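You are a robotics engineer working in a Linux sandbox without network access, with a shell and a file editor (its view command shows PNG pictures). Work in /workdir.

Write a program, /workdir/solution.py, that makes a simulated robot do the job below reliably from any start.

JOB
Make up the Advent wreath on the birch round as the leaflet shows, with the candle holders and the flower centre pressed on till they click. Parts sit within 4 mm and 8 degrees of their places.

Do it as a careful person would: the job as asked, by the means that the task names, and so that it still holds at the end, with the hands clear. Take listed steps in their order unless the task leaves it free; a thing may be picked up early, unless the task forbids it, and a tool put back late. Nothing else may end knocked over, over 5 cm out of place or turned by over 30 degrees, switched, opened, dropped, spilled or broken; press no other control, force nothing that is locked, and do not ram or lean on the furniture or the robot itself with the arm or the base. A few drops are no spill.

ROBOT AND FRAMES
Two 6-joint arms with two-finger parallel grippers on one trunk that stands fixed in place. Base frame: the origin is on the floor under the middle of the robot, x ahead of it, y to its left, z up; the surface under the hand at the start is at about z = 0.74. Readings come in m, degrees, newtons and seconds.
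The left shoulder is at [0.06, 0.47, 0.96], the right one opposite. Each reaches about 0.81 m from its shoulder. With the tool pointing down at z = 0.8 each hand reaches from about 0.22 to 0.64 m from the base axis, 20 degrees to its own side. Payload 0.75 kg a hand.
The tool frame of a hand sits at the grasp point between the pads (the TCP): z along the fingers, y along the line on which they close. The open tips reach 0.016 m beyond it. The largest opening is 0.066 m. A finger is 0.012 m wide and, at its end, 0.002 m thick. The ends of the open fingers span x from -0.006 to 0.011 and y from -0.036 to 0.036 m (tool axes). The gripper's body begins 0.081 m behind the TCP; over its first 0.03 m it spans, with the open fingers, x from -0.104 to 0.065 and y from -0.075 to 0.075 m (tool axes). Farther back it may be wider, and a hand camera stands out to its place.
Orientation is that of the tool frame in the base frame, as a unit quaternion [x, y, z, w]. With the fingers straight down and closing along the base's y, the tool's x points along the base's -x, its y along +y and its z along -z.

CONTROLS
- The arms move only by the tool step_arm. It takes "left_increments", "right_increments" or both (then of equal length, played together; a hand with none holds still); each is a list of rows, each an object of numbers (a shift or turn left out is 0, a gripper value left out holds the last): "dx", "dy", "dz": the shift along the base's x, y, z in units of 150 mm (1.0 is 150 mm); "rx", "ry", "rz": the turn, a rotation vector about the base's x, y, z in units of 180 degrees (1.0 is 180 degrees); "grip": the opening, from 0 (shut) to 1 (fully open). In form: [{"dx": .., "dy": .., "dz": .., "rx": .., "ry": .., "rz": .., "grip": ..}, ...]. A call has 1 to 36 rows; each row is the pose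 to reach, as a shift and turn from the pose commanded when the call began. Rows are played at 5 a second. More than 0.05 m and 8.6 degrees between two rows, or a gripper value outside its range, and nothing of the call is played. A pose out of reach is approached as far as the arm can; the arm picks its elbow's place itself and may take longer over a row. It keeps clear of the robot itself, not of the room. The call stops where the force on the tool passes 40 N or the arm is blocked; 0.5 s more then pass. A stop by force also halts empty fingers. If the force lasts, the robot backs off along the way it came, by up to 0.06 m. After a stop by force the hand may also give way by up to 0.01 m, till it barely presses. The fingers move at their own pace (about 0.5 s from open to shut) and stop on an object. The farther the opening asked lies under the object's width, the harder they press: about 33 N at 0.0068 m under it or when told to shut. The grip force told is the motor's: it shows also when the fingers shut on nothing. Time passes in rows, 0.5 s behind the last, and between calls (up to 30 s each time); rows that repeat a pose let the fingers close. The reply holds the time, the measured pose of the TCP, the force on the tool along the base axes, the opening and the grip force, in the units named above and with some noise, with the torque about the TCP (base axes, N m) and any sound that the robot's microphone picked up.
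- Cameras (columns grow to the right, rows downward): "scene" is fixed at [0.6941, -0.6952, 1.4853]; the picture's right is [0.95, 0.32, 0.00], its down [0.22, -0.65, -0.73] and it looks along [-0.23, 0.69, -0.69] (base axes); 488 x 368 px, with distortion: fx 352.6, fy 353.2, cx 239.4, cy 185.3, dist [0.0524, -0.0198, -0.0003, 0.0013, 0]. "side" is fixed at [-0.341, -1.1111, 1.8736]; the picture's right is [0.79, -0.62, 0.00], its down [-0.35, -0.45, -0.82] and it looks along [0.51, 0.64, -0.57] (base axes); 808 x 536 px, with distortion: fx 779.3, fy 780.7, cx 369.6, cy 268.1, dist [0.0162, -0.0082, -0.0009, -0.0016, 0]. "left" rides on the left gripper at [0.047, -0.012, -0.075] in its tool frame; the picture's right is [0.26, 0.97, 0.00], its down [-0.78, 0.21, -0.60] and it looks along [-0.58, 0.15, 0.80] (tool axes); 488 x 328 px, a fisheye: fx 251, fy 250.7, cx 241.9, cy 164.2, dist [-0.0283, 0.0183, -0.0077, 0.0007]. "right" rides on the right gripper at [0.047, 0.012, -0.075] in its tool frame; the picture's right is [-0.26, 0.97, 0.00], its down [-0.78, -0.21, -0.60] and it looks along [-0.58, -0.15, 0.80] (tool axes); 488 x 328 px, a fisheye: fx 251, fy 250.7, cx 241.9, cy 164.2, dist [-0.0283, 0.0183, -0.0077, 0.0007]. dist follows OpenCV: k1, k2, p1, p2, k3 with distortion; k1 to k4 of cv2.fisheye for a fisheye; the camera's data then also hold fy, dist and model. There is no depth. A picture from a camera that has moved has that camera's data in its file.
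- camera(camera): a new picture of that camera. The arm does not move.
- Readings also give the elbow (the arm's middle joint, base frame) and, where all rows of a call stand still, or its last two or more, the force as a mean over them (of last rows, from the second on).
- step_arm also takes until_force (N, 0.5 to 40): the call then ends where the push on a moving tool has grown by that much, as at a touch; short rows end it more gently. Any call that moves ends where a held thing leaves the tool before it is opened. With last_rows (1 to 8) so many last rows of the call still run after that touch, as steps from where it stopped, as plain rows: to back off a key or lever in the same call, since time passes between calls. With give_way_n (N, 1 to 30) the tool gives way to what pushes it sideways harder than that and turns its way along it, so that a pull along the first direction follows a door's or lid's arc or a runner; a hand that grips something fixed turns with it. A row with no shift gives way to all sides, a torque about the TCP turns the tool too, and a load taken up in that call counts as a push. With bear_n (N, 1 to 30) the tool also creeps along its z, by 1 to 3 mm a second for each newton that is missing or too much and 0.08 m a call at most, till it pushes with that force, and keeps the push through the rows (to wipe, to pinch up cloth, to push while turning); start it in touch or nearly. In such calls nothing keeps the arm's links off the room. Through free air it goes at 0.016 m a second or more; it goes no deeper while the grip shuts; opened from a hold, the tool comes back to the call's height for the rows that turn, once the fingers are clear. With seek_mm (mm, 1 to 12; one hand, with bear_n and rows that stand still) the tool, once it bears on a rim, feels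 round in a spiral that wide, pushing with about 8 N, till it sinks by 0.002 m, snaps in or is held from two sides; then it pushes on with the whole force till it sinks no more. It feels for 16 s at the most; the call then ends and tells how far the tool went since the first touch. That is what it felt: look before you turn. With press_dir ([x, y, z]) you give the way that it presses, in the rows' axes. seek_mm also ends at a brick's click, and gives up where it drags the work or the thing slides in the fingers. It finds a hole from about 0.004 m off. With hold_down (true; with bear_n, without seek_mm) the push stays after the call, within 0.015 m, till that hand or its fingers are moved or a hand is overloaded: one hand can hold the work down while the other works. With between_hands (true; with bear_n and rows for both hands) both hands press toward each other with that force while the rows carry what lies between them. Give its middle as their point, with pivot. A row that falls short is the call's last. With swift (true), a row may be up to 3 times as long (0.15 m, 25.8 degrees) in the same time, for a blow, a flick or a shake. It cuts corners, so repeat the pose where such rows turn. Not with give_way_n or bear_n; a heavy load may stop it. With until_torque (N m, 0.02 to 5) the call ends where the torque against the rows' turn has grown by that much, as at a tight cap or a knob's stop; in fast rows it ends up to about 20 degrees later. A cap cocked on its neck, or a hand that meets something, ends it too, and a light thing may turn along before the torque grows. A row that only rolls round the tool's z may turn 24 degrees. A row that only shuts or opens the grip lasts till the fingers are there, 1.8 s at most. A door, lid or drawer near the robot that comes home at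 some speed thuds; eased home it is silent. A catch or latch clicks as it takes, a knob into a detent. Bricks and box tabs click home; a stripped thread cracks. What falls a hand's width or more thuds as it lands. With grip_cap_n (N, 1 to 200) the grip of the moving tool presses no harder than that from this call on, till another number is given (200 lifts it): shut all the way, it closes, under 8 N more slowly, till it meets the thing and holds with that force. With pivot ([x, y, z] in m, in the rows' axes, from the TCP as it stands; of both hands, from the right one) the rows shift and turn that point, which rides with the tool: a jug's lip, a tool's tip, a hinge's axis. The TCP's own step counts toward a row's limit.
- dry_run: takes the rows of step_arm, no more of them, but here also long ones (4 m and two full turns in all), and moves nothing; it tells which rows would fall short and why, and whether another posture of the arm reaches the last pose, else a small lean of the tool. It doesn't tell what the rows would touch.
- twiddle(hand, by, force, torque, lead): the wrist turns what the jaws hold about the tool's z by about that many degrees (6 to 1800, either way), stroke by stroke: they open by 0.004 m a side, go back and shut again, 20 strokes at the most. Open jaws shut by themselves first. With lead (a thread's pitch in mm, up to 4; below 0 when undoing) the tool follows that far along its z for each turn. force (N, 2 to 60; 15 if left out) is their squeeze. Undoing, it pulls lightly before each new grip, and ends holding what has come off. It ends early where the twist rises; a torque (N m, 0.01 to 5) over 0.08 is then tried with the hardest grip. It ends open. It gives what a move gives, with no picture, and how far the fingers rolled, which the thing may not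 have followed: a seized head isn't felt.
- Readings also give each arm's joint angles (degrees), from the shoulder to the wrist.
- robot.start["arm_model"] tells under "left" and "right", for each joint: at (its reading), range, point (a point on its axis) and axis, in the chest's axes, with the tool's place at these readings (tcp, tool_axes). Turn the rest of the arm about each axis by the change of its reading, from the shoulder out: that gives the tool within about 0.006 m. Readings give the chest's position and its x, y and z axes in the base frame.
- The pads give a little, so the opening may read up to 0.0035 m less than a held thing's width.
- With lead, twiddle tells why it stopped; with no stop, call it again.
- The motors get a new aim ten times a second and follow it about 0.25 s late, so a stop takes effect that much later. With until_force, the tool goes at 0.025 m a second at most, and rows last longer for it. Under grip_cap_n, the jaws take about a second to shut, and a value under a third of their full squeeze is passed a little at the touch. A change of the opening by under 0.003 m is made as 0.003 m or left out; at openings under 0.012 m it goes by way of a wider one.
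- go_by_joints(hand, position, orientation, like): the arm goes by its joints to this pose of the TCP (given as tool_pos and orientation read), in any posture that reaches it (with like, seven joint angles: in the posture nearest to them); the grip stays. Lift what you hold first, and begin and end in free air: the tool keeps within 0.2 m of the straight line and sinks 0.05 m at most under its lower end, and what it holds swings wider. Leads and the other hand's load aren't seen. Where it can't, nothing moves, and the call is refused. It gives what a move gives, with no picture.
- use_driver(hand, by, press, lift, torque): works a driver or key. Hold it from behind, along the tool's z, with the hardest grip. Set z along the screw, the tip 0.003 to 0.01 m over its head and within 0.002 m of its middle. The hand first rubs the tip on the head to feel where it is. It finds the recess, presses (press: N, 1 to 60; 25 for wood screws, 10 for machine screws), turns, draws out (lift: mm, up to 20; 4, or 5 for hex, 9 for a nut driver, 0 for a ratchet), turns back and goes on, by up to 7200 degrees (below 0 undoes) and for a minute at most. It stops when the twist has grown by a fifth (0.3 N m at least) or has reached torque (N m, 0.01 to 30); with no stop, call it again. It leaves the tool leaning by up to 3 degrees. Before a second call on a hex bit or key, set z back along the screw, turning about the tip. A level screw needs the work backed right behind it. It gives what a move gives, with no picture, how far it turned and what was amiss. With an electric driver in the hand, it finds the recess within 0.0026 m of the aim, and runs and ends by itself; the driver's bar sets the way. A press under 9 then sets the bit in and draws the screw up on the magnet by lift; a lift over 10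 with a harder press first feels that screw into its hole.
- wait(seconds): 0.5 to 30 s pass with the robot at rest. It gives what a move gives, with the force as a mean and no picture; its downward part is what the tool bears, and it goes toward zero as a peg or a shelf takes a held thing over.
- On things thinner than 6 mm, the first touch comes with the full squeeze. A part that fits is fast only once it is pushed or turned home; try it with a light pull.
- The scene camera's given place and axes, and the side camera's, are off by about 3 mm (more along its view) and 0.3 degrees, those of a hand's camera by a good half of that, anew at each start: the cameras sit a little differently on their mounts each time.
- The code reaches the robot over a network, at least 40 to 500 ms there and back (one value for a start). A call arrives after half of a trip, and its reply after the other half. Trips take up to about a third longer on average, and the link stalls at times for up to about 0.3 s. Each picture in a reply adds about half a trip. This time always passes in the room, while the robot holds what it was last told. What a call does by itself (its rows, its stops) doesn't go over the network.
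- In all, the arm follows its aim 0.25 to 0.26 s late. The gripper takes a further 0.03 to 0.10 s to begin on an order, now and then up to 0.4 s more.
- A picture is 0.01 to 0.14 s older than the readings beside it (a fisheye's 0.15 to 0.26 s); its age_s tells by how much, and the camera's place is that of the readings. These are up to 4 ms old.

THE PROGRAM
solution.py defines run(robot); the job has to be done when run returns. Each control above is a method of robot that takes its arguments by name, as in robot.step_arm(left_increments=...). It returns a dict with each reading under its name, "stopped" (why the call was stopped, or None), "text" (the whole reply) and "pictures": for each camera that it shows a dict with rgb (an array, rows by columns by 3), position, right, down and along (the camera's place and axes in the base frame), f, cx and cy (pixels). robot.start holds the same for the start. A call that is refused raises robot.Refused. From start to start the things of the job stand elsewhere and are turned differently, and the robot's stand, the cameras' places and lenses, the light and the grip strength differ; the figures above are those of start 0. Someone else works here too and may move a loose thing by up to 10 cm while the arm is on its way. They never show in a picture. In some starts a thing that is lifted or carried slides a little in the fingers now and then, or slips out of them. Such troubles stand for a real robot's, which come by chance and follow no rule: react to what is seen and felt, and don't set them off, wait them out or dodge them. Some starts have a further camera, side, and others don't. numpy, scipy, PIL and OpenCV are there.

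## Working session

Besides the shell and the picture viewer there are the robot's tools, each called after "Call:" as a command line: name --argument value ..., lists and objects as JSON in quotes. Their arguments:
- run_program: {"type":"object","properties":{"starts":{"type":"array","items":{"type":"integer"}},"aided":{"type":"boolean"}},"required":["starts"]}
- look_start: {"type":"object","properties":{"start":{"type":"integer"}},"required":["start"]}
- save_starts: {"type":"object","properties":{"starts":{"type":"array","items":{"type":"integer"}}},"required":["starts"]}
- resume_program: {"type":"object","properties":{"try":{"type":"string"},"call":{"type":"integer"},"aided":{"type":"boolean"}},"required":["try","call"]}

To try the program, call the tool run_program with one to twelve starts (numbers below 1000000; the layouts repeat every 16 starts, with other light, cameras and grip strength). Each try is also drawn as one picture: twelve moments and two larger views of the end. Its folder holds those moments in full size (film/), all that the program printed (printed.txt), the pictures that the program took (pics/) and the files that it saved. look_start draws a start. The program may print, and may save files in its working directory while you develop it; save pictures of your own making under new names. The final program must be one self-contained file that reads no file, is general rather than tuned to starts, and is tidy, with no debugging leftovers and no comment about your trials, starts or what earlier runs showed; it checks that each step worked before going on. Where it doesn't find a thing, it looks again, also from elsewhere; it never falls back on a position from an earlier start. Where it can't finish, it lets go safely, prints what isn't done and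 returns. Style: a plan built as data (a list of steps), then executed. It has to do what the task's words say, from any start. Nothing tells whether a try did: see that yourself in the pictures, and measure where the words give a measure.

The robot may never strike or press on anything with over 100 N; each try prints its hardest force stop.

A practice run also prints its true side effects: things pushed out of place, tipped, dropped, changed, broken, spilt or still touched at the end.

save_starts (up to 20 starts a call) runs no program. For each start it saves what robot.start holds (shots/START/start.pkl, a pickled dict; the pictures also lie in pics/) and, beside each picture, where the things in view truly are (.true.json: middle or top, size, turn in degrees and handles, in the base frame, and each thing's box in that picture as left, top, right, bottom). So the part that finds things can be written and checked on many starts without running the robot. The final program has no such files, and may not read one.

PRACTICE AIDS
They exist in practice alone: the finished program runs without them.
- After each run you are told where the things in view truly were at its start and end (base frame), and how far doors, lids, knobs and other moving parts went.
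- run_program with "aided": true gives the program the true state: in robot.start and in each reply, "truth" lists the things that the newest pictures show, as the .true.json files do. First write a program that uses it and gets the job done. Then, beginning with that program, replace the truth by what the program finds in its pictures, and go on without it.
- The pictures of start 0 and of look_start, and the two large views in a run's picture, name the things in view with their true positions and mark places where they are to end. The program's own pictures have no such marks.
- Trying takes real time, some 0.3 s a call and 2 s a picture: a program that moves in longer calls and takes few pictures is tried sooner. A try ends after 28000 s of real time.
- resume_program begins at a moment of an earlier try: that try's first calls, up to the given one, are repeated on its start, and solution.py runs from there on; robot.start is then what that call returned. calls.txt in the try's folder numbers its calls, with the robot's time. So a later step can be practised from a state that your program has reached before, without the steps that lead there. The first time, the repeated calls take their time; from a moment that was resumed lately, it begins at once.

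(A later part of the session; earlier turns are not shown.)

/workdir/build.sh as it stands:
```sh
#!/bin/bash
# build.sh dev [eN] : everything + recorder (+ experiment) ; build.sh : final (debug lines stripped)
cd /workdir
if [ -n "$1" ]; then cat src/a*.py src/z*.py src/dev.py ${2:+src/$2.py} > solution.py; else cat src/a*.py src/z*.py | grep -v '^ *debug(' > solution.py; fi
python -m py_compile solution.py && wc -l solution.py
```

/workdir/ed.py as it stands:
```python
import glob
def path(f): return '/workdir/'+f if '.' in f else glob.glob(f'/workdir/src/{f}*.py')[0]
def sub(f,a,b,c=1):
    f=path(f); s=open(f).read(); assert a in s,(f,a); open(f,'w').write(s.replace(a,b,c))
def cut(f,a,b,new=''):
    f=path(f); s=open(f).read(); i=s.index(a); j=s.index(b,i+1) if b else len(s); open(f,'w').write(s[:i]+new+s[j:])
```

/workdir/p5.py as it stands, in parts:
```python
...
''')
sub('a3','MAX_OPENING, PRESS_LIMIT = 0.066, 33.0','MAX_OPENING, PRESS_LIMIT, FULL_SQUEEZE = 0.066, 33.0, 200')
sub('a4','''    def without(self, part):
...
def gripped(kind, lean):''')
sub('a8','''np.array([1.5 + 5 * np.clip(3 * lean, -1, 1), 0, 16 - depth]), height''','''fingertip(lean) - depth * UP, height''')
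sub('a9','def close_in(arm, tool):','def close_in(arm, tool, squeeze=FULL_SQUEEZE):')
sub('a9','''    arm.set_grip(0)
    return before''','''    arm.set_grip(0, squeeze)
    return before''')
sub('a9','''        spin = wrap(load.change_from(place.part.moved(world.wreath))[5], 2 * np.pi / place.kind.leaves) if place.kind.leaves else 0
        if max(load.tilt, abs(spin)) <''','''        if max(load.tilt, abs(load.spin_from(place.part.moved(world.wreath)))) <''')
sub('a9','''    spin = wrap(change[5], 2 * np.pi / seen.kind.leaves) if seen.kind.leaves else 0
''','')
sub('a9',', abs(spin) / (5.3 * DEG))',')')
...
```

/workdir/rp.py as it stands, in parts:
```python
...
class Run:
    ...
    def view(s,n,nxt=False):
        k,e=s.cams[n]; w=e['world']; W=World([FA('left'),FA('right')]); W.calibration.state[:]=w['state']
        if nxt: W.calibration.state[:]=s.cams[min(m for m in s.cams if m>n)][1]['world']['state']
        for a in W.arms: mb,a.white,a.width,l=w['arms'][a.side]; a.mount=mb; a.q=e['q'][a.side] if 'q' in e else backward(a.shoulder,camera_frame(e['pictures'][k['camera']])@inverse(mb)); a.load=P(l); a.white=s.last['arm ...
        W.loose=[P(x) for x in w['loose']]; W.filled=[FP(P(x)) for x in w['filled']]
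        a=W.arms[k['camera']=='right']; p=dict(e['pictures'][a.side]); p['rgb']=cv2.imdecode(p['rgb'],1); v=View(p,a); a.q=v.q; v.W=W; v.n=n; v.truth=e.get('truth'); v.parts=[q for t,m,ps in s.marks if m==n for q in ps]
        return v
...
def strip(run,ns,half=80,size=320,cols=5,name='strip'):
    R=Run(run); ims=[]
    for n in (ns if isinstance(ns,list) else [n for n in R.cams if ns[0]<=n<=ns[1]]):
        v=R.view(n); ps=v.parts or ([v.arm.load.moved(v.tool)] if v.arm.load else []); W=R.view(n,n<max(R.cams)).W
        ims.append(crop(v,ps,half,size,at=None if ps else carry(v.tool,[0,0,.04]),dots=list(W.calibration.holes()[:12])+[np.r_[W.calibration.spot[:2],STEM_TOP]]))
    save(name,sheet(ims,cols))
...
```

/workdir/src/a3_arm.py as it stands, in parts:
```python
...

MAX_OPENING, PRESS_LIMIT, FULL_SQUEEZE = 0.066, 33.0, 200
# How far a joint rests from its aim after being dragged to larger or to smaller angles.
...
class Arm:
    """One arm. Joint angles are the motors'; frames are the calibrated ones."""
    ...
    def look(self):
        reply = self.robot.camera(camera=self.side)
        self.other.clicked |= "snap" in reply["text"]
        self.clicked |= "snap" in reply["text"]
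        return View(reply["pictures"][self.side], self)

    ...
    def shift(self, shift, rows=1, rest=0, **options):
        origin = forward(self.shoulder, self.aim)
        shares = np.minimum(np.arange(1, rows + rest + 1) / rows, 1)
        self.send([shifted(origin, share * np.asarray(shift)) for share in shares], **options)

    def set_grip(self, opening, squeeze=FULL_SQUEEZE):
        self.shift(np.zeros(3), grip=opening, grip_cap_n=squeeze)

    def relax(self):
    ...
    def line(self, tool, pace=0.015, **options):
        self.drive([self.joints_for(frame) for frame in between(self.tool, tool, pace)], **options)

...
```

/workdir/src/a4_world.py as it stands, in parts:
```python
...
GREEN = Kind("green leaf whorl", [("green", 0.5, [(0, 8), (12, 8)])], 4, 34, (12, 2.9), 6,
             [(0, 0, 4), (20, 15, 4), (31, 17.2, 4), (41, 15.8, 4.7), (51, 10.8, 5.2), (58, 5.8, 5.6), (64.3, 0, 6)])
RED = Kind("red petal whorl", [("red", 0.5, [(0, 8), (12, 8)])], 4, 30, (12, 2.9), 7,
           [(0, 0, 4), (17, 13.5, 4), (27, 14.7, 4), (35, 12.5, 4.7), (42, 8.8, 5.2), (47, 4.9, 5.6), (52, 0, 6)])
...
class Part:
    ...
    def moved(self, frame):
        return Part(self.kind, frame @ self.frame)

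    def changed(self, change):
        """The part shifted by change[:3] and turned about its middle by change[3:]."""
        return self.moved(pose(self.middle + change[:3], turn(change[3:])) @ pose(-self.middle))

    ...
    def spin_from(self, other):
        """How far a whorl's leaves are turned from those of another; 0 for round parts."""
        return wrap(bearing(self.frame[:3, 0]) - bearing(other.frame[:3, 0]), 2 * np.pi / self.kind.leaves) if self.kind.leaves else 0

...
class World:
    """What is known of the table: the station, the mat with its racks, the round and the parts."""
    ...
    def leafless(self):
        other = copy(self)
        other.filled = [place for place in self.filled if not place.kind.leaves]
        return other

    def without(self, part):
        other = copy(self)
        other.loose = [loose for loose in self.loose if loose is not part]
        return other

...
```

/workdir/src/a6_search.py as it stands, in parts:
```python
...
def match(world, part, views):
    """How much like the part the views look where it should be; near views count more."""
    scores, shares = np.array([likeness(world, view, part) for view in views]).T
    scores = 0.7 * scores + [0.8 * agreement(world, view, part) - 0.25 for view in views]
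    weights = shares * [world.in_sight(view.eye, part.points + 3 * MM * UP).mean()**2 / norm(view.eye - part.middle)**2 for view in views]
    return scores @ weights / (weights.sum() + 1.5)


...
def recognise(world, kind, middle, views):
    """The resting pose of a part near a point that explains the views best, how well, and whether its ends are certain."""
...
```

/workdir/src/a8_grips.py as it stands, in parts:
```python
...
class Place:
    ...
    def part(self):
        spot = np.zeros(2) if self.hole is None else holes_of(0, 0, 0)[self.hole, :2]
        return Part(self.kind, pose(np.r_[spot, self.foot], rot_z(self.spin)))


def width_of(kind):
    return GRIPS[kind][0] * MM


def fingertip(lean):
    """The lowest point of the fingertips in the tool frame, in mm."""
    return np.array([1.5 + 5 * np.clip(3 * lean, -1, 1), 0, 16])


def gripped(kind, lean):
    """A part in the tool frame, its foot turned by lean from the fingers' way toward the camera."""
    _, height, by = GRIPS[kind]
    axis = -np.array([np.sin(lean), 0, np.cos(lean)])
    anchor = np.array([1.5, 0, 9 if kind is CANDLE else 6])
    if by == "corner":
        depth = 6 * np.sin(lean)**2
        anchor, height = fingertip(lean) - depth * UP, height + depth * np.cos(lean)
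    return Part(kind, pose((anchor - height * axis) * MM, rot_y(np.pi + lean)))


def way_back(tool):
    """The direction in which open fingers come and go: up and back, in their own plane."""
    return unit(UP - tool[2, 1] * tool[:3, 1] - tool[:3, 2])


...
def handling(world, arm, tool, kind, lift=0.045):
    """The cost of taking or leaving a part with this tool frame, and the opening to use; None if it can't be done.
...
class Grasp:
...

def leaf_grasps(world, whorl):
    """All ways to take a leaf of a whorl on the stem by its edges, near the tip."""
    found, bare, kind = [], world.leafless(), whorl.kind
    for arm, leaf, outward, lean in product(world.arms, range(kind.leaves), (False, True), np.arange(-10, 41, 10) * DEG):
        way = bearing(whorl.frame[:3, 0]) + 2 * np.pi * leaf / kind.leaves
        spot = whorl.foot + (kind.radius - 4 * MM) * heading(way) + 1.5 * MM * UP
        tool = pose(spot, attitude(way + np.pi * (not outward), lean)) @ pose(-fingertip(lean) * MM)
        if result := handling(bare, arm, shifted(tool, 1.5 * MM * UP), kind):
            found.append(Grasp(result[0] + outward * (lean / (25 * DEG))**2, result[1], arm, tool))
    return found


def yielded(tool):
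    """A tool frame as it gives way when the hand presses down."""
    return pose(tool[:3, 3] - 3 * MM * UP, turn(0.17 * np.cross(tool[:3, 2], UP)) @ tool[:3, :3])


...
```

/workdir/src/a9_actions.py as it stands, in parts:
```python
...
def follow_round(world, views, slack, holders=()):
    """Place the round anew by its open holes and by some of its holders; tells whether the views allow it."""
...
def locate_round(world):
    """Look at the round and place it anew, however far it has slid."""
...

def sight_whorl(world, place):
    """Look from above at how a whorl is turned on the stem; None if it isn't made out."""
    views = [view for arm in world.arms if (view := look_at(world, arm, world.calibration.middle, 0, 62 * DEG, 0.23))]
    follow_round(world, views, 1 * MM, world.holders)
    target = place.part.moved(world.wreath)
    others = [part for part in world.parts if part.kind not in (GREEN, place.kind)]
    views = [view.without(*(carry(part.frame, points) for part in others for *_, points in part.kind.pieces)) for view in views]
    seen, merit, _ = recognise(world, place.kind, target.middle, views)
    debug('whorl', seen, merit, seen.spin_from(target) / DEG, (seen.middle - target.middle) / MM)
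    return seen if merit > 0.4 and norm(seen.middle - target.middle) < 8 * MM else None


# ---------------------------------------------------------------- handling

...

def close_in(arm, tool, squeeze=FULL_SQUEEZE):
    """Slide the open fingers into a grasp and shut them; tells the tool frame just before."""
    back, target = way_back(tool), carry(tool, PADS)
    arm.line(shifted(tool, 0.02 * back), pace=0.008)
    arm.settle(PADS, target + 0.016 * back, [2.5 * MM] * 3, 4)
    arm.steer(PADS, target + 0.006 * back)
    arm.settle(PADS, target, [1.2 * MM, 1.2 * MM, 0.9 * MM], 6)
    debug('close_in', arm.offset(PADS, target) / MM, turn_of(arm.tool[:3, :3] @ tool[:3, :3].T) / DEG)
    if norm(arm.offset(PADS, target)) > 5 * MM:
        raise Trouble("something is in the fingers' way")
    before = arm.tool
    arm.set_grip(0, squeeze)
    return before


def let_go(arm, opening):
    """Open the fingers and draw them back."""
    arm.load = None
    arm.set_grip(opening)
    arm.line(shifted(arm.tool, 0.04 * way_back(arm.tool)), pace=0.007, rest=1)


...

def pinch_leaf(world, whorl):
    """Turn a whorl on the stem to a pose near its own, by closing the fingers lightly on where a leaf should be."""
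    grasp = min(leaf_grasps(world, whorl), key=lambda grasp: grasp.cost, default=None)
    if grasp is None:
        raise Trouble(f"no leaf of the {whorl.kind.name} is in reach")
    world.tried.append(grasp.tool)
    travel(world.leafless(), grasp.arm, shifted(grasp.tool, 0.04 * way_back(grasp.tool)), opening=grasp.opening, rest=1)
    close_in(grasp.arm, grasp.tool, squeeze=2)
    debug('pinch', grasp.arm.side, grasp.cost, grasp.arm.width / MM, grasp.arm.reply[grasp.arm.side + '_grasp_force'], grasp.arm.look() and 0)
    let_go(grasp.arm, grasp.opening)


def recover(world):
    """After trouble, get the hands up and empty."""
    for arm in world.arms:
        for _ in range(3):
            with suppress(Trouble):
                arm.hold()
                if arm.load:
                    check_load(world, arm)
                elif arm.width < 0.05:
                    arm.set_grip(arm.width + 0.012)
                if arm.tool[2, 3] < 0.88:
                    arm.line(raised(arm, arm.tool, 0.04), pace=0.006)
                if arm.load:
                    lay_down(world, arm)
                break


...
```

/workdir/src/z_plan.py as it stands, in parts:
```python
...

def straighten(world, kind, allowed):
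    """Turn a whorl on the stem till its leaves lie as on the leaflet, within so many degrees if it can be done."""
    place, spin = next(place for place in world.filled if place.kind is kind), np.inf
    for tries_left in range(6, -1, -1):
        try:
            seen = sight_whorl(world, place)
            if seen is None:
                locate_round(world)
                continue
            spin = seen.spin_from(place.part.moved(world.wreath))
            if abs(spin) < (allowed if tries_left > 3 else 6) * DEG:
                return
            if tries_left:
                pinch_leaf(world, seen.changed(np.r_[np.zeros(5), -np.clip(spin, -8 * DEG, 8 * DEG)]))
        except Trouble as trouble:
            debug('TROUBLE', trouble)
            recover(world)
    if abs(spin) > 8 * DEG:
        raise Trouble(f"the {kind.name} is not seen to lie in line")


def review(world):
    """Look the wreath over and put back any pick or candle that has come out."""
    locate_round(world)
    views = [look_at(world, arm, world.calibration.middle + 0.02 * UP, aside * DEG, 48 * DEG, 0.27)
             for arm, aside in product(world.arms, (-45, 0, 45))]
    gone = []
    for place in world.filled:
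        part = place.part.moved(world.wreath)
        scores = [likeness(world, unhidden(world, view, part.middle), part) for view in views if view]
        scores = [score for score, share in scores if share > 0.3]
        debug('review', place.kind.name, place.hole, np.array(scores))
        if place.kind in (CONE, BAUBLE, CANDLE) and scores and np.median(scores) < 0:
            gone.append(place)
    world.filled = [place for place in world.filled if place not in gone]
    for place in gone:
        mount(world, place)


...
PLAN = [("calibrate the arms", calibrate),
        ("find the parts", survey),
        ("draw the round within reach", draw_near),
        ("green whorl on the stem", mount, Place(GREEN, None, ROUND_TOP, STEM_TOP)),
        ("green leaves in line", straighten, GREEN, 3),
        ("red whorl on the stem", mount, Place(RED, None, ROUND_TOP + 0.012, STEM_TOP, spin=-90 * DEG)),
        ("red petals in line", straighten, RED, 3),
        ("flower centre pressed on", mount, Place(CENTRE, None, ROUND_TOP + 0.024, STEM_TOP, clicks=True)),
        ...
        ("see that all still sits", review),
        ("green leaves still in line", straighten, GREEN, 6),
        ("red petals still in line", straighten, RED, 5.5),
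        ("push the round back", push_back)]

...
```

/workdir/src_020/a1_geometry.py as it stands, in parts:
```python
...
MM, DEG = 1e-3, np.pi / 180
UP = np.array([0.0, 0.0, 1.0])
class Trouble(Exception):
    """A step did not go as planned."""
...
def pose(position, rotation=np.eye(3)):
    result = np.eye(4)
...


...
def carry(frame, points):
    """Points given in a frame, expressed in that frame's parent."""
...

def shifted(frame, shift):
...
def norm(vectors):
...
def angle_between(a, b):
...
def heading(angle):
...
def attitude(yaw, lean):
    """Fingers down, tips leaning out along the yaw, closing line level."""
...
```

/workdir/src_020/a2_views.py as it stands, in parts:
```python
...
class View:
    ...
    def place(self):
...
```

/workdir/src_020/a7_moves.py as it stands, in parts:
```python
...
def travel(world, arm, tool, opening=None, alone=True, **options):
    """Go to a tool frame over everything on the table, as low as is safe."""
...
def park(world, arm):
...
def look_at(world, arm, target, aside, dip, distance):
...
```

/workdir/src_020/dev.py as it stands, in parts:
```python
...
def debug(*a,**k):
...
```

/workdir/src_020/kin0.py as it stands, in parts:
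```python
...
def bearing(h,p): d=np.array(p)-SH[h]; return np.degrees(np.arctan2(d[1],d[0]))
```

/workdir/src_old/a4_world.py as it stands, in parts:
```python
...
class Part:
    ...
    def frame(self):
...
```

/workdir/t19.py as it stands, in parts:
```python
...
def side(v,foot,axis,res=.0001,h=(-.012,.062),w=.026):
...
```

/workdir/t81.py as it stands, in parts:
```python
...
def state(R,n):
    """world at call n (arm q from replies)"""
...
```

Call:
run_program --starts '[48,49,56,59]'

```text
start 48: the program ran to its end; ended at 1257 s after 435 calls; force stops 0; side effects: none; picture: runs/021_start48/film.png
truly, at the start (base frame, m): red candle middle [0.455, -0.11, 0.8], turned -90.0 degrees; pine cone pick middle [0.455, 0.34, 0.779], turned -90.0 degrees; bauble pick middle [0.406, 0.462, 0.775], turned 30.0 degrees; red candle middle [0.525, -0.11, 0.8], turned -90.0 degrees; pine cone pick middle [0.525, 0.34, 0.779], turned -90.0 degrees; bauble pick middle [0.525, 0.41, 0.779], turned -90.0 degrees; red candle middle [0.595, -0.11, 0.8], turned -90.0 degrees; pine cone pick middle [0.577, 0.494, 0.775], turned -30.0 degrees; bauble pick middle [0.595, 0.376, 0.77], turned -179.0 degrees; red candle middle [0.665, -0.11, 0.8], turned -90.0 degrees; pine cone pick middle [0.752, 0.346, 0.759], turned -117.0 degrees; bauble pick middle [0.697, 0.42, 0.775], turned -176.0 degrees; green leaf whorl middle [0.728, -0.262, 0.753], turned 177.0 degrees; red petal whorl middle [0.475, -0.303, 0.754], turned 159.0 degrees; candle holder middle [0.369, 0.227, 0.758], turned -135.0 degrees; candle holder middle [0.374, 0.316, 0.758], turned 128.0 degrees
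truly, at the end (base frame, m): red candle middle [0.455, -0.11, 0.8], turned -90.0 degrees; pine cone pick middle [0.455, 0.34, 0.779], turned -90.0 degrees; bauble pick middle [0.406, 0.462, 0.775], turned 30.0 degrees; red candle middle [0.525, -0.11, 0.8], turned -90.0 degrees; pine cone pick middle [0.525, 0.34, 0.779], turned -90.0 degrees; bauble pick middle [0.525, 0.41, 0.779], turned -90.0 degrees; red candle middle [0.595, -0.11, 0.8], turned -90.0 degrees; pine cone pick middle [0.577, 0.494, 0.775], turned -30.0 degrees; bauble pick middle [0.595, 0.376, 0.77], turned -179.0 degrees; red candle middle [0.665, -0.11, 0.8], turned -90.0 degrees; pine cone pick middle [0.752, 0.346, 0.759], turned -117.0 degrees; bauble pick middle [0.697, 0.42, 0.775], turned -176.0 degrees; green leaf whorl middle [0.481, 0.065, 0.78], turned 178.0 degrees; red petal whorl middle [0.479, 0.067, 0.792], turned 120.0 degrees; candle holder middle [0.369, 0.227, 0.758], turned -135.0 degrees; candle holder middle [0.374, 0.316, 0.758], turned 128.0 degrees
g from -2.7 want 5.3 got 6.2; g from 6.2 want 0.0 got -0.2; r from -0.1 want -7.0 got -5.6; r from -5.6 want 0.0 got 3.5; r from 0.0 want 7.0 got 5.5; r from 5.5 want 0.0 got 4.3; g from -0.6 want -7.0 got -6.5; g from -6.5 want 0.0 got -1.2; cpu 76 s, filled 3

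start 49: the program ran to its end; ended at 1133 s after 461 calls; force stops 0; side effects: none; picture: runs/021_start49/film.png
truly, at the start (base frame, m): red candle middle [0.455, -0.11, 0.8], turned -90.0 degrees; pine cone pick middle [0.381, 0.31, 0.758], turned 40.0 degrees; bauble pick middle [0.439, 0.508, 0.767], turned 66.0 degrees; red candle middle [0.525, -0.11, 0.8], turned -90.0 degrees; pine cone pick middle [0.303, 0.391, 0.76], turned -91.0 degrees; bauble pick middle [0.525, 0.41, 0.779], turned -90.0 degrees; red candle middle [0.595, -0.11, 0.8], turned -90.0 degrees; pine cone pick middle [0.706, 0.33, 0.775], turned 87.0 degrees; bauble pick middle [0.606, 0.365, 0.775], turned 167.0 degrees; red candle middle [0.665, -0.11, 0.8], turned -90.0 degrees; pine cone pick middle [0.577, 0.504, 0.767], turned 154.0 degrees; bauble pick middle [0.659, 0.476, 0.775], turned 39.0 degrees; green leaf whorl middle [0.712, -0.265, 0.754], turned 40.0 degrees; red petal whorl middle [0.475, -0.218, 0.754], turned -90.0 degrees; candle holder middle [0.423, 0.267, 0.762], turned -85.0 degrees; candle holder middle [0.525, 0.27, 0.771], turned -90.0 degrees
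truly, at the end (base frame, m): red candle middle [0.455, -0.11, 0.8], turned -90.0 degrees; pine cone pick middle [0.381, 0.31, 0.758], turned 40.0 degrees; bauble pick middle [0.439, 0.508, 0.767], turned 66.0 degrees; red candle middle [0.525, -0.11, 0.8], turned -90.0 degrees; pine cone pick middle [0.303, 0.391, 0.76], turned -91.0 degrees; bauble pick middle [0.525, 0.41, 0.779], turned -90.0 degrees; red candle middle [0.595, -0.11, 0.8], turned -90.0 degrees; pine cone pick middle [0.706, 0.33, 0.775], turned 87.0 degrees; bauble pick middle [0.606, 0.365, 0.775], turned 167.0 degrees; red candle middle [0.665, -0.11, 0.8], turned -90.0 degrees; pine cone pick middle [0.577, 0.504, 0.767], turned 154.0 degrees; bauble pick middle [0.659, 0.476, 0.775], turned 40.0 degrees; green leaf whorl middle [0.484, 0.063, 0.78], turned 64.0 degrees; red petal whorl middle [0.483, 0.061, 0.792], turned -136.0 degrees; candle holder middle [0.423, 0.267, 0.762], turned -85.0 degrees; candle holder middle [0.525, 0.27, 0.771], turned -90.0 degrees
g from 11.4 want 7.0 got 7.1; g from 7.1 want 0.0 got 3.1; r from -2.8 want -7.0 got -6.7; r from -6.7 want 0.0 got -0.5; r from -0.1 want 7.0 got 7.9; r from 7.9 want 0.0 got -0.2; g from -1.9 want -7.0 got -4.2; g from -4.2 want 0.0 got -0.2; cpu 128 s, filled 3

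start 56: the program ran to its end; ended at 1276 s after 521 calls; force stops 0; side effects: none; picture: runs/021_start56/film.png
truly, at the start (base frame, m): red candle middle [0.455, -0.11, 0.8], turned -90.0 degrees; pine cone pick middle [0.455, 0.34, 0.779], turned -90.0 degrees; bauble pick middle [0.396, 0.402, 0.767], turned -125.0 degrees; red candle middle [0.525, -0.11, 0.8], turned -90.0 degrees; pine cone pick middle [0.368, 0.225, 0.767], turned -41.0 degrees; bauble pick middle [0.507, 0.376, 0.77], turned 166.0 degrees; red candle middle [0.595, -0.11, 0.8], turned -90.0 degrees; pine cone pick middle [0.595, 0.34, 0.779], turned -90.0 degrees; bauble pick middle [0.636, 0.473, 0.775], turned 54.0 degrees; red candle middle [0.665, -0.11, 0.8], turned -90.0 degrees; pine cone pick middle [0.566, 0.487, 0.775], turned 23.0 degrees; bauble pick middle [0.716, 0.374, 0.775], turned -61.0 degrees; green leaf whorl middle [0.666, -0.312, 0.754], turned 29.0 degrees; red petal whorl middle [0.475, -0.218, 0.754], turned -90.0 degrees; candle holder middle [0.521, 0.302, 0.762], turned 21.0 degrees; candle holder middle [0.386, 0.324, 0.758], turned -47.0 degrees
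truly, at the end (base frame, m): red candle middle [0.455, -0.11, 0.8], turned -90.0 degrees; pine cone pick middle [0.455, 0.34, 0.779], turned -90.0 degrees; bauble pick middle [0.396, 0.402, 0.767], turned -125.0 degrees; red candle middle [0.525, -0.11, 0.8], turned -90.0 degrees; pine cone pick middle [0.368, 0.225, 0.767], turned -41.0 degrees; bauble pick middle [0.507, 0.376, 0.77], turned 167.0 degrees; red candle middle [0.595, -0.11, 0.8], turned -90.0 degrees; pine cone pick middle [0.595, 0.34, 0.779], turned -90.0 degrees; bauble pick middle [0.636, 0.473, 0.775], turned 54.0 degrees; red candle middle [0.665, -0.11, 0.8], turned -90.0 degrees; pine cone pick middle [0.566, 0.487, 0.775], turned 23.0 degrees; bauble pick middle [0.716, 0.374, 0.775], turned -61.0 degrees; green leaf whorl middle [0.496, 0.077, 0.78], turned 64.0 degrees; red petal whorl middle [0.493, 0.077, 0.792], turned 168.0 degrees; candle holder middle [0.521, 0.302, 0.762], turned 22.0 degrees; candle holder middle [0.386, 0.324, 0.758], turned -47.0 degrees
g from 1.0 want 7.0 got 2.5; g from 2.5 want 0.0 got -10.0; 210|454 TROUBLE stopped in row 1 (left hand): the held thing left the tool; the commanded pose is now the measured one
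r from -6.0 want -7.0 got -10.9; r from -10.9 want -2.9 got -3.1; r from 0.3 want 7.0 got 5.4; r from 5.4 want 0.0 got 1.7; g from 20.2 want 12.2 got 15.3; g from 15.3 want 7.3 got 8.0; cpu 88 s, filled 3

start 59: the program ran to its end; ended at 1014 s after 416 calls; force stops 0; side effects: none; picture: runs/021_start59/film.png
truly, at the start (base frame, m): red candle middle [0.455, -0.11, 0.8], turned -90.0 degrees; pine cone pick middle [0.506, 0.373, 0.775], turned -51.0 degrees; bauble pick middle [0.391, 0.463, 0.767], turned -43.0 degrees; red candle middle [0.525, -0.11, 0.8], turned -90.0 degrees; pine cone pick middle [0.294, 0.352, 0.759], turned 24.0 degrees; bauble pick middle [0.389, 0.264, 0.767], turned 119.0 degrees; red candle middle [0.595, -0.11, 0.8], turned -90.0 degrees; pine cone pick middle [0.558, 0.504, 0.767], turned 94.0 degrees; bauble pick middle [0.622, 0.377, 0.775], turned -176.0 degrees; red candle middle [0.665, -0.11, 0.8], turned -90.0 degrees; pine cone pick middle [0.618, 0.504, 0.767], turned 109.0 degrees; bauble pick middle [0.723, 0.49, 0.767], turned -49.0 degrees; green leaf whorl middle [0.706, -0.294, 0.754], turned 48.0 degrees; red petal whorl middle [0.475, -0.218, 0.754], turned -90.0 degrees; candle holder middle [0.358, 0.198, 0.758], turned -74.0 degrees; candle holder middle [0.525, 0.27, 0.771], turned -90.0 degrees
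truly, at the end (base frame, m): red candle middle [0.455, -0.11, 0.8], turned -90.0 degrees; pine cone pick middle [0.506, 0.373, 0.775], turned -51.0 degrees; bauble pick middle [0.391, 0.463, 0.767], turned -43.0 degrees; red candle middle [0.525, -0.11, 0.8], turned -90.0 degrees; pine cone pick middle [0.294, 0.352, 0.759], turned 24.0 degrees; bauble pick middle [0.389, 0.264, 0.767], turned 119.0 degrees; red candle middle [0.595, -0.11, 0.8], turned -90.0 degrees; pine cone pick middle [0.558, 0.504, 0.767], turned 94.0 degrees; bauble pick middle [0.622, 0.377, 0.775], turned -176.0 degrees; red candle middle [0.665, -0.11, 0.8], turned -90.0 degrees; pine cone pick middle [0.618, 0.504, 0.767], turned 109.0 degrees; bauble pick middle [0.723, 0.49, 0.767], turned -49.0 degrees; green leaf whorl middle [0.483, 0.071, 0.78], turned 62.0 degrees; red petal whorl middle [0.481, 0.069, 0.792], turned -143.0 degrees; candle holder middle [0.358, 0.198, 0.758], turned -74.0 degrees; candle holder middle [0.525, 0.27, 0.771], turned -90.0 degrees
g from 10.2 want 7.0 got 6.6; g from 6.6 want 0.0 got -0.4; r from 2.1 want -5.9 got 14.1; r from 14.1 want 6.1 got 6.1; r from -1.4 want 6.6 got 4.1; r from 4.1 want 0.0 got 2.3; g from 16.6 want 8.6 got 10.7; g from 10.7 want 2.7 got 0.1; cpu 76 s, filled 3
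```

```bash
cd /workdir; cat > t96.py <<'E'
import glob,re,sys
for d in sorted(glob.glob(f'runs/{sys.argv[1]}_start*')):
    out=''
    for l in open(d+'/debug.txt'):
        m=re.match(r'(\d+)\|\d+ +(.*)',l)
        if not m: continue
        t=m[2]
        if t.startswith('close_in'): ci=re.sub(r'\s+',' ',re.findall(r'\[(.*?)\]',t)[0].strip())
        if t.startswith('whorl'): out+=' %s%s'%(t[7].upper(),'%.1f'%float(t.split('>')[1].split()[1]))
        if t.startswith('pinch'): k=t.split(); out+=' (@%s %s w%.1f f%.0f z%s)'%(m[1],k[1][0],float(k[3]),float(k[4]),ci.split()[2])
        if t.startswith('placed') and ('whorl' in t or 'centre' in t): out+='\n   placed %s %s:'%(t.split('<')[1][:5],re.findall(r'\[(.*?)\]',t)[0].split()[5])
        if t.startswith('TROUBLE'): out+=' !'+m[1]+t[7:60]
    print(d[-3:],out)
E
python t96.py 021
```

```text
t48 
   placed green -2.2: G-2.7 (@142 l w13.5 f2 z0.2) G6.2 (@158 r w0.0 f15 z0.6) G-0.2 G-0.2
   placed red p 0.: R-0.1 (@219 l w13.9 f2 z-0.6) R-5.6 (@234 r w0.0 f17 z-0.3) R3.5 R3.5 (@260 l w13.9 f2 z-0.5) R-0.4
   placed flowe -1.1: R0.0 (@328 l w17.2 f2 z-0.7) R5.5 (@344 l w16.5 f3 z0.1) R4.3 G-0.6 (@365 l w18.5 f2 z-0.5) G-6.5 (@382 l w17.2 f2 z-0.3) G-1.2 G-1.2 R5.5 (@412 l w0.0 f5 z-0.4) R-8.3 (@427 l w14.2 f3 z0.6) R1.2
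t49 
   placed green 11.5: G11.4 (@181 l w8.0 f11 z0.1) G7.2 (@199 l w11.2 f4 z-0.7) G3.1 G3.1 (@219 r w0.0 f7 z-0.6) G-0.5
   placed red p -2.6: R-2.8 (@284 r w0.0 f19 z0.1) R-6.7 (@302 l w0.0 f17 z-0.7) R-0.5 R-0.6
   placed flowe -0.3: R-0.1 (@382 l w14.1 f2 z0.1) R7.9 (@397 l w7.0 f2 z0.8) R-0.2 G-1.9 (@421 l w18.2 f2 z-0.7) G-4.2 (@441 l w17.6 f3 z-0.5) G-0.2 G-0.2 R0.9
t56 
   placed green 1.: G1.0 (@166 l w11.2 f2 z0.1) G2.5 (@185 r w0.0 f1 z1.2) G-10.0 G-10.1 !210 stopped in row 1 (left hand): the held thing left th G2.0
   placed red p -6.1: R-6.0 (@288 l w13.5 f2 z-0.3) R-10.9 (@307 r w11.7 f4 z-1.8) R-3.1 R-3.0 (@330 l w0.0 f20 z0.5) R-14.8 (@345 r w0.0 f6 z-0.2) R8.2 (@360 l w6.5 f3 z0.6) R0.6
   placed flowe 0.3: R0.3 (@421 l w17.2 f3 z0.) R5.4 (@443 l w14.8 f2 z-1.4) R1.7 G20.2 (@467 l w17.9 f3 z-0.3) G15.3 (@481 l w15.6 f2 z0.8) G8.0 G7.9 (@506 l w17.7 f6 z0.5) G3.8 R0.3
t59 
   placed green 10.: G10.2 (@142 l w11.6 f3 z0.5) G6.6 (@161 l w11.2 f3 z0.1) G-0.4 G-0.4
   placed red p 2.1: R2.1 (@227 r w0.0 f17 z0.3) R14.1 (@244 l w16.4 f1 z-0.7) R6.1 R6.0 (@265 l w11.2 f3 z-0.2) R-2.6
   placed flowe -0.1: R-1.4 (@325 l w16.8 f2 z0.2) R4.1 (@342 l w17.2 f3 z0.) R2.3 G16.6 (@363 r w8.0 f2 z0.1) G10.7 (@379 l w19.6 f2 z-0.3) G0.1 G0.0 R-7.6 (@407 l w17.2 f4 z-0.5) R-2.9
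```

```bash
cd /workdir; cat > p7.py <<'E'
from ed import *
sub('a3','''    def set_grip(self, opening, squeeze=FULL_SQUEEZE):
        self.shift(np.zeros(3), grip=opening, grip_cap_n=squeeze)
''','''    def set_grip(self, opening):
        self.shift(np.zeros(3), grip=opening)

    def ease_grip(self, opening):
        """Close the fingers slowly to an opening."""
        for step in np.linspace(self.width, opening, int(abs(self.width - opening) / 0.005) + 2)[1:]:
            self.set_grip(step)
''')
sub('a3','MAX_OPENING, PRESS_LIMIT, FULL_SQUEEZE = 0.066, 33.0, 200','MAX_OPENING, PRESS_LIMIT = 0.066, 33.0')
cut('a8','def fingertip(lean):','def gripped(kind')
sub('a8','fingertip(lean) - depth * UP, height','np.array([1.5 + 5 * np.clip(3 * lean, -1, 1), 0, 16 - depth]), height')
cut('a8','def leaf_grasps(','def yielded(','''def leaf_grasps(world, whorl):
    """All ways to straddle a leaf of a whorl on the stem, the fingers' inner edges where it is 14 mm wide."""
    found, bare, kind = [], world.leafless(), whorl.kind
    for arm, leaf, inward, lean in product(world.arms, range(kind.leaves), (False, True), np.arange(1, 42, 8) * DEG):
        way = bearing(whorl.frame[:3, 0]) + 2 * np.pi * leaf / kind.leaves
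        overhang = (np.pi / 2 - lean if lean > 20 * DEG else 0) if inward else lean + 17 * DEG
        reach = 11 * MM if inward and not overhang else 4 * MM * np.tan(overhang)
        corner = whorl.foot + (kind.radius - 7.8 * MM + reach) * heading(way) + 1.5 * MM * UP
        tool = pose(corner, attitude(way + np.pi * inward, lean)) @ pose([-7 * MM, 0, -16 * MM])
        if result := handling(bare, arm, shifted(tool, 1.5 * MM * UP), kind):
            found.append(Grasp(result[0] + np.tan(overhang), width_of(kind) + 0.016, arm, tool))
    return found


''')
sub('a9','''def close_in(arm, tool, squeeze=FULL_SQUEEZE):
    """Slide the open fingers into a grasp and shut them; tells the tool frame just before."""''','''def slide_in(arm, tool):
    """Slide the open fingers into a grasp."""''')
sub('a9','''    before = arm.tool
    arm.set_grip(0, squeeze)
''','''

def close_in(arm, tool):
    """Slide the open fingers into a grasp and shut them; tells the tool frame just before."""
    slide_in(arm, tool)
    before = arm.tool
    arm.set_grip(0)
''')
cut('a9','def sight_whorl(','''# ---------------------------------------------------------------- handling''','''def sight_whorls(world):
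    """Look at the whorls on the stem from above: each as it is seen, and by how much it is turned out of line."""
    views = [view for arm in world.arms if (view := look_at(world, arm, world.calibration.middle, 0, 62 * DEG, 0.23))]
    follow_round(world, views, 1 * MM, world.holders)
    for target in (place.part.moved(world.wreath) for place in world.filled if place.kind.leaves):
        hiding = [carry(part.frame, points) for part in world.parts for *_, points in part.kind.pieces
                  if part.kind not in (GREEN, target.kind)]
        seen, merit, _ = recognise(world, target.kind, target.middle, [view.without(*hiding) for view in views])
        debug('whorl', seen, merit, seen.spin_from(target) / DEG, (seen.middle - target.middle) / MM)
        if merit < 0.4 or norm(seen.middle - target.middle) > 8 * MM:
            raise Trouble(f"the {target.kind.name} is not to be made out")
        yield seen, seen.spin_from(target)


''')
cut('a9','def pinch_leaf(','def recover(world):','''def turn_whorl(world, whorl, angle):
    """Turn a whorl on the stem a little, by narrowing the fingers about the place that one of its leaves is to take."""
    radius = whorl.kind.radius - 7.8 * MM
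    step = np.sign(angle) * min(abs(angle) * radius + 1 * MM, 6 * MM) / radius
    grasp = min(leaf_grasps(world, whorl.changed(np.r_[np.zeros(5), step])), key=lambda grasp: grasp.cost, default=None)
    if grasp is None:
        raise Trouble(f"no leaf of the {whorl.kind.name} is in reach")
    world.tried.append(grasp.tool)
    travel(world.leafless(), grasp.arm, shifted(grasp.tool, 0.04 * way_back(grasp.tool)), opening=grasp.opening, rest=1)
    slide_in(grasp.arm, grasp.tool)
    grasp.arm.ease_grip(0.017)
    debug('pinch', grasp.arm.side, grasp.cost, grasp.arm.width / MM, grasp.arm.reply[grasp.arm.side + '_grasp_force'], angle_between(grasp.tool[:3, 2], -UP) / DEG, grasp.arm.look() and 0)
    let_go(grasp.arm, grasp.opening)


''')
cut('z_plan','def straighten(','def review(world):','''def straighten(world, allowed):
    """Turn the whorls, the lower first, till their leaves lie within about so many degrees of the leaflet's."""
    for attempt in range(14):
        try:
            askew = [(seen, -spin) for seen, spin in sight_whorls(world) if abs(spin) > min(allowed + 0.3 * attempt, 7) * DEG]
            if not askew:
                return
            turn_whorl(world, *askew[0])
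        except Trouble as trouble:
            debug('TROUBLE', trouble)
            recover(world)
            with suppress(Trouble):
                locate_round(world)
    raise Trouble("the whorls are not seen to lie in line")


''')
sub('z_plan','straighten, GREEN, 3)','straighten, 3)')
sub('z_plan','straighten, RED, 3)','straighten, 3.5)')
sub('z_plan','''        ("green leaves still in line", straighten, GREEN, 6),
        ("red petals still in line", straighten, RED, 5.5),
''','''        ("see that the whorls are still in line", straighten, 6),
''')
E
PYTHONPATH=. python p7.py; cat > src/e13.py <<'E'
def twist(world, i, angles):
    S=list(sight_whorls(world))
    for a in angles:
        seen,s0=S[i]; turn_whorl(world,seen,a*DEG-s0); S=list(sight_whorls(world))
def main(robot):
    world = World([Arm(robot, "left"), Arm(robot, "right")])
    P=PLAN[:5]+[('t',twist,0,(7,0))]+PLAN[4:7]+[('t',twist,1,(-7,0))]+PLAN[6:8]+[('t',twist,1,(7,0)),('t',twist,0,(-7,0))]+PLAN[6:7]
    for done, (name, action, *details) in enumerate(P):
        try:
            action(world, *details)
        except Trouble as trouble:
            debug('TROUBLE','STEP FAILED',name,trouble)
            recover(world)
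            if done<3: break
        except Exception:
            debug('TROUBLE',traceback.format_exc()[-600:]); recover(world)
    for arm in world.arms:
        with suppress(Trouble):
            park(world, arm)
E
sed -i "s/' (@%s %s w%.1f f%.0f z%s)'%(m\[1\],k\[1\]\[0\],float(k\[3\]),float(k\[4\]),ci.split()\[2\])/' (@%s %s%.0f w%.0f f%.0f)'%(m[1],k[1][0],float(k[5]),float(k[3]),float(k[4]))/" t96.py
cat > t95.py <<'E'
"""offline: leaf grasps at the end"""
from t81 import *
for d in sorted(glob.glob('runs/020_start*'))[::2]:
    R=Run(d.split('/')[1]); rv=[m for t,m,_ in R.marks if t=='review']; W=state(R,rv[0]); out=''
    for f in W.filled[:2]:
        t=f.part.moved(W.wreath); G=sorted(leaf_grasps(W,t),key=lambda g:g.cost); out+=' | n%d'%len(G)
        for g in G[:4]: out+=' %s c%.1f l%.0f%s'%(g.arm.side[0],g.cost,angle_between(g.tool[:3,2],-UP)/DEG,'io'[int((g.tool[:3,3]-t.foot)[:2]@g.tool[:2,2]>0)])
    print(d[-2:],out)
E
python t95.py; ./build.sh dev e13; grep -n "PLAN = " -A16 src/z_plan.py | cut -c1-90
```

```text
48  | n17 l c2.2 l25o l c2.3 l25o l c2.5 l33o l c2.5 l33o | n31 l c0.9 l1i l c1.2 l25o l c1.2 l25o l c1.5 l1i
50  | n15 l c2.2 l25o l c2.4 l33o l c2.5 l25o l c2.5 l33o | n32 l c1.0 l1i l c1.2 l25o l c1.3 l25o l c1.6 l1o
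55  | n17 l c2.1 l25o l c2.2 l25o l c2.5 l33o l c2.5 l33o | n33 l c1.0 l1i l c1.2 l25o l c1.2 l25o l c1.4 l17o
57  | n17 l c2.2 l25o l c2.4 l25o l c2.5 l33o l c2.5 l33o | n31 l c0.9 l1i l c1.2 l25o l c1.2 l25o l c1.5 l1i
59  | n17 l c2.1 l25o l c2.2 l25o l c2.5 l33o l c2.5 l33o | n33 l c0.9 l1i l c1.2 l25o l c1.2 l25o l c1.5 l25o
62  | n15 l c2.3 l25o l c2.4 l33o l c2.5 l33o l c2.6 l25o | n30 l c1.0 l1i l c1.2 l25o l c1.4 l25o l c1.6 l1o
2188 solution.py
192:PLAN = [("calibrate the arms", calibrate),
193-        ("find the parts", survey),
194-        ("draw the round within reach", draw_near),
195-        ("green whorl on the stem", mount, Place(GREEN, None, ROUND_TOP, STEM_TOP)),
196-        ("green leaves in line", straighten, 3),
197-        ("red whorl on the stem", mount, Place(RED, None, ROUND_TOP + 0.012, STEM_TOP,
198-        ("red petals in line", straighten, 3.5),
199-        ("flower centre pressed on", mount, Place(CENTRE, None, ROUND_TOP + 0.024, STE
200-        ("candle holders pressed in", mount, *(Place(HOLDER, hole, HOLDER_FOOT, ROUND_
201-        ("pine cones in", mount, *(Place(CONE, hole, ROUND_TOP - HOLE_DEPTH, ROUND_TOP
202-        ("baubles in", mount, *(Place(BAUBLE, hole, ROUND_TOP - HOLE_DEPTH, ROUND_TOP)
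203-        ("candles in", mount, *(Place(CANDLE, hole, HOLDER_FOOT + 0.020, HOLDER_FOOT +
204-        ("see that all still sits", review),
205-        ("see that the whorls are still in line", straighten, 6),
206-        ("push the round back", push_back)]
207-
208-
```

```bash
cd /workdir; PYTHONPATH=. python -c "
from ed import *
sub('a8','result[0] + np.tan(overhang)','result[0] + 2 * np.tan(overhang)')"; python t95.py | head -2; ./build.sh dev e13
```

```text
48  | n17 l c3.1 l25o l c3.2 l25o l c3.7 l33o l c3.7 l33o | n31 l c0.9 l1i l c1.5 l1i l c2.0 l1o l c2.1 l1i
50  | n15 l c3.1 l25o l c3.4 l25o l c3.6 l33o l c3.7 l33o | n32 l c1.0 l1i l c1.9 l1i l c2.0 l1o l c2.1 l1i
2188 solution.py
```

Call:
run_program --starts '[50,53,56,59]'

```text
start 50: the program ran to its end; ended at 1240 s after 515 calls; force stops 0; side effects: none; picture: runs/022_start50/film.png
truly, at the start (base frame, m): red candle middle [0.455, -0.16, 0.8], turned -90.0 degrees; pine cone pick middle [0.312, 0.286, 0.758], turned -90.0 degrees; bauble pick middle [0.436, 0.448, 0.775], turned 3.0 degrees; red candle middle [0.525, -0.16, 0.8], turned -90.0 degrees; pine cone pick middle [0.525, 0.29, 0.779], turned -86.0 degrees; bauble pick middle [0.504, 0.326, 0.77], turned 8.0 degrees; red candle middle [0.595, -0.16, 0.8], turned -90.0 degrees; pine cone pick middle [0.619, 0.448, 0.775], turned -56.0 degrees; bauble pick middle [0.595, 0.36, 0.779], turned -90.0 degrees; red candle middle [0.665, -0.16, 0.8], turned -90.0 degrees; pine cone pick middle [0.594, 0.29, 0.779], turned 96.0 degrees; bauble pick middle [0.52, 0.415, 0.775], turned -168.0 degrees; green leaf whorl middle [0.635, -0.324, 0.754], turned -2.0 degrees; red petal whorl middle [0.477, -0.351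, 0.754], turned 141.0 degrees; candle holder middle [0.455, 0.22, 0.771], turned -90.0 degrees; candle holder middle [0.366, 0.229, 0.758], turned 54.0 degrees
truly, at the end (base frame, m): red candle middle [0.455, -0.16, 0.8], turned -90.0 degrees; pine cone pick middle [0.312, 0.286, 0.758], turned -90.0 degrees; bauble pick middle [0.436, 0.448, 0.775], turned 3.0 degrees; red candle middle [0.525, -0.16, 0.8], turned -90.0 degrees; pine cone pick middle [0.525, 0.29, 0.779], turned -86.0 degrees; bauble pick middle [0.504, 0.326, 0.77], turned 9.0 degrees; red candle middle [0.595, -0.16, 0.8], turned -90.0 degrees; pine cone pick middle [0.619, 0.448, 0.775], turned -56.0 degrees; bauble pick middle [0.595, 0.36, 0.779], turned -90.0 degrees; red candle middle [0.665, -0.16, 0.8], turned -90.0 degrees; pine cone pick middle [0.594, 0.29, 0.779], turned 96.0 degrees; bauble pick middle [0.52, 0.415, 0.775], turned -168.0 degrees; green leaf whorl middle [0.486, 0.061, 0.78], turned 61.0 degrees; red petal whorl middle [0.486, 0.059, 0.792], turned -90.0 degrees; candle holder middle [0.455, 0.22, 0.771], turned -90.0 degrees; candle holder middle [0.366, 0.229, 0.758], turned 54.0 degrees
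cpu 128 s, filled 3

start 53: the program ran to its end; ended at 1233 s after 466 calls; force stops 0; side effects: none; picture: runs/022_start53/film.png
truly, at the start (base frame, m): red candle middle [0.455, -0.11, 0.8], turned -90.0 degrees; pine cone pick middle [0.455, 0.34, 0.779], turned -90.0 degrees; bauble pick middle [0.415, 0.411, 0.775], turned -152.0 degrees; red candle middle [0.525, -0.11, 0.8], turned -90.0 degrees; pine cone pick middle [0.528, 0.307, 0.77], turned 74.0 degrees; bauble pick middle [0.39, 0.201, 0.767], turned -11.0 degrees; red candle middle [0.595, -0.11, 0.8], turned -90.0 degrees; pine cone pick middle [0.724, 0.339, 0.767], turned 55.0 degrees; bauble pick middle [0.719, 0.56, 0.753], turned -23.0 degrees; red candle middle [0.665, -0.11, 0.8], turned -90.0 degrees; pine cone pick middle [0.575, 0.469, 0.767], turned -43.0 degrees; bauble pick middle [0.651, 0.447, 0.775], turned 168.0 degrees; green leaf whorl middle [0.664, -0.287, 0.754], turned -74.0 degrees; red petal whorl middle [0.475, -0.218, 0.754], turned -90.0 degrees; candle holder middle [0.455, 0.27, 0.771], turned -90.0 degrees; candle holder middle [0.356, 0.261, 0.758], turned -53.0 degrees
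truly, at the end (base frame, m): red candle middle [0.455, -0.11, 0.8], turned -90.0 degrees; pine cone pick middle [0.455, 0.34, 0.779], turned -90.0 degrees; bauble pick middle [0.415, 0.411, 0.775], turned -152.0 degrees; red candle middle [0.525, -0.11, 0.8], turned -90.0 degrees; pine cone pick middle [0.529, 0.306, 0.77], turned 66.0 degrees; bauble pick middle [0.39, 0.201, 0.767], turned -11.0 degrees; red candle middle [0.595, -0.11, 0.8], turned -90.0 degrees; pine cone pick middle [0.724, 0.339, 0.767], turned 55.0 degrees; bauble pick middle [0.719, 0.56, 0.753], turned -23.0 degrees; red candle middle [0.665, -0.11, 0.8], turned -90.0 degrees; pine cone pick middle [0.575, 0.469, 0.767], turned -43.0 degrees; bauble pick middle [0.651, 0.447, 0.775], turned 168.0 degrees; green leaf whorl middle [0.484, 0.067, 0.78], turned -60.0 degrees; red petal whorl middle [0.481, 0.066, 0.792], turned -143.0 degrees; candle holder middle [0.455, 0.27, 0.771], turned -90.0 degrees; candle holder middle [0.356, 0.261, 0.758], turned -53.0 degrees
cpu 82 s, filled 3

start 56: the program ran to its end; ended at 1130 s after 469 calls; force stops 0; side effects: none; picture: runs/022_start56/film.png
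truly, at the start (base frame, m): red candle middle [0.455, -0.11, 0.8], turned -90.0 degrees; pine cone pick middle [0.455, 0.34, 0.779], turned -90.0 degrees; bauble pick middle [0.396, 0.402, 0.767], turned -125.0 degrees; red candle middle [0.525, -0.11, 0.8], turned -90.0 degrees; pine cone pick middle [0.368, 0.225, 0.767], turned -41.0 degrees; bauble pick middle [0.507, 0.376, 0.77], turned 166.0 degrees; red candle middle [0.595, -0.11, 0.8], turned -90.0 degrees; pine cone pick middle [0.595, 0.34, 0.779], turned -90.0 degrees; bauble pick middle [0.636, 0.473, 0.775], turned 54.0 degrees; red candle middle [0.665, -0.11, 0.8], turned -90.0 degrees; pine cone pick middle [0.566, 0.487, 0.775], turned 23.0 degrees; bauble pick middle [0.716, 0.374, 0.775], turned -61.0 degrees; green leaf whorl middle [0.666, -0.312, 0.754], turned 29.0 degrees; red petal whorl middle [0.475, -0.218, 0.754], turned -90.0 degrees; candle holder middle [0.521, 0.302, 0.762], turned 21.0 degrees; candle holder middle [0.386, 0.324, 0.758], turned -47.0 degrees
truly, at the end (base frame, m): red candle middle [0.455, -0.11, 0.8], turned -90.0 degrees; pine cone pick middle [0.455, 0.34, 0.779], turned -90.0 degrees; bauble pick middle [0.396, 0.402, 0.767], turned -125.0 degrees; red candle middle [0.525, -0.11, 0.8], turned -90.0 degrees; pine cone pick middle [0.368, 0.225, 0.767], turned -41.0 degrees; bauble pick middle [0.507, 0.376, 0.77], turned 166.0 degrees; red candle middle [0.595, -0.11, 0.8], turned -90.0 degrees; pine cone pick middle [0.595, 0.34, 0.779], turned -90.0 degrees; bauble pick middle [0.636, 0.473, 0.775], turned 54.0 degrees; red candle middle [0.665, -0.11, 0.8], turned -90.0 degrees; pine cone pick middle [0.566, 0.487, 0.775], turned 23.0 degrees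; bauble pick middle [0.716, 0.374, 0.775], turned -61.0 degrees; green leaf whorl middle [0.482, 0.072, 0.78], turned 123.0 degrees; red petal whorl middle [0.479, 0.073, 0.792], turned 165.0 degrees; candle holder middle [0.521, 0.302, 0.762], turned 22.0 degrees; candle holder middle [0.386, 0.324, 0.758], turned -47.0 degrees
cpu 82 s, filled 3

start 59: the program ran to its end; ended at 959 s after 418 calls; force stops 0; side effects: none; picture: runs/022_start59/film.png
truly, at the start (base frame, m): red candle middle [0.455, -0.11, 0.8], turned -90.0 degrees; pine cone pick middle [0.506, 0.373, 0.775], turned -51.0 degrees; bauble pick middle [0.391, 0.463, 0.767], turned -43.0 degrees; red candle middle [0.525, -0.11, 0.8], turned -90.0 degrees; pine cone pick middle [0.294, 0.352, 0.759], turned 24.0 degrees; bauble pick middle [0.389, 0.264, 0.767], turned 119.0 degrees; red candle middle [0.595, -0.11, 0.8], turned -90.0 degrees; pine cone pick middle [0.558, 0.504, 0.767], turned 94.0 degrees; bauble pick middle [0.622, 0.377, 0.775], turned -176.0 degrees; red candle middle [0.665, -0.11, 0.8], turned -90.0 degrees; pine cone pick middle [0.618, 0.504, 0.767], turned 109.0 degrees; bauble pick middle [0.723, 0.49, 0.767], turned -49.0 degrees; green leaf whorl middle [0.706, -0.294, 0.754], turned 48.0 degrees; red petal whorl middle [0.475, -0.218, 0.754], turned -90.0 degrees; candle holder middle [0.358, 0.198, 0.758], turned -74.0 degrees; candle holder middle [0.525, 0.27, 0.771], turned -90.0 degrees
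truly, at the end (base frame, m): red candle middle [0.455, -0.11, 0.8], turned -90.0 degrees; pine cone pick middle [0.506, 0.373, 0.775], turned -51.0 degrees; bauble pick middle [0.391, 0.463, 0.767], turned -43.0 degrees; red candle middle [0.525, -0.11, 0.8], turned -90.0 degrees; pine cone pick middle [0.294, 0.352, 0.759], turned 24.0 degrees; bauble pick middle [0.389, 0.264, 0.767], turned 119.0 degrees; red candle middle [0.595, -0.11, 0.8], turned -90.0 degrees; pine cone pick middle [0.558, 0.504, 0.767], turned 94.0 degrees; bauble pick middle [0.622, 0.377, 0.775], turned -176.0 degrees; red candle middle [0.665, -0.11, 0.8], turned -90.0 degrees; pine cone pick middle [0.618, 0.504, 0.767], turned 109.0 degrees; bauble pick middle [0.723, 0.49, 0.767], turned -49.0 degrees; green leaf whorl middle [0.481, 0.072, 0.78], turned 62.0 degrees; red petal whorl middle [0.479, 0.071, 0.792], turned -139.0 degrees; candle holder middle [0.358, 0.198, 0.758], turned -74.0 degrees; candle holder middle [0.525, 0.27, 0.771], turned -90.0 degrees
cpu 73 s, filled 3
```

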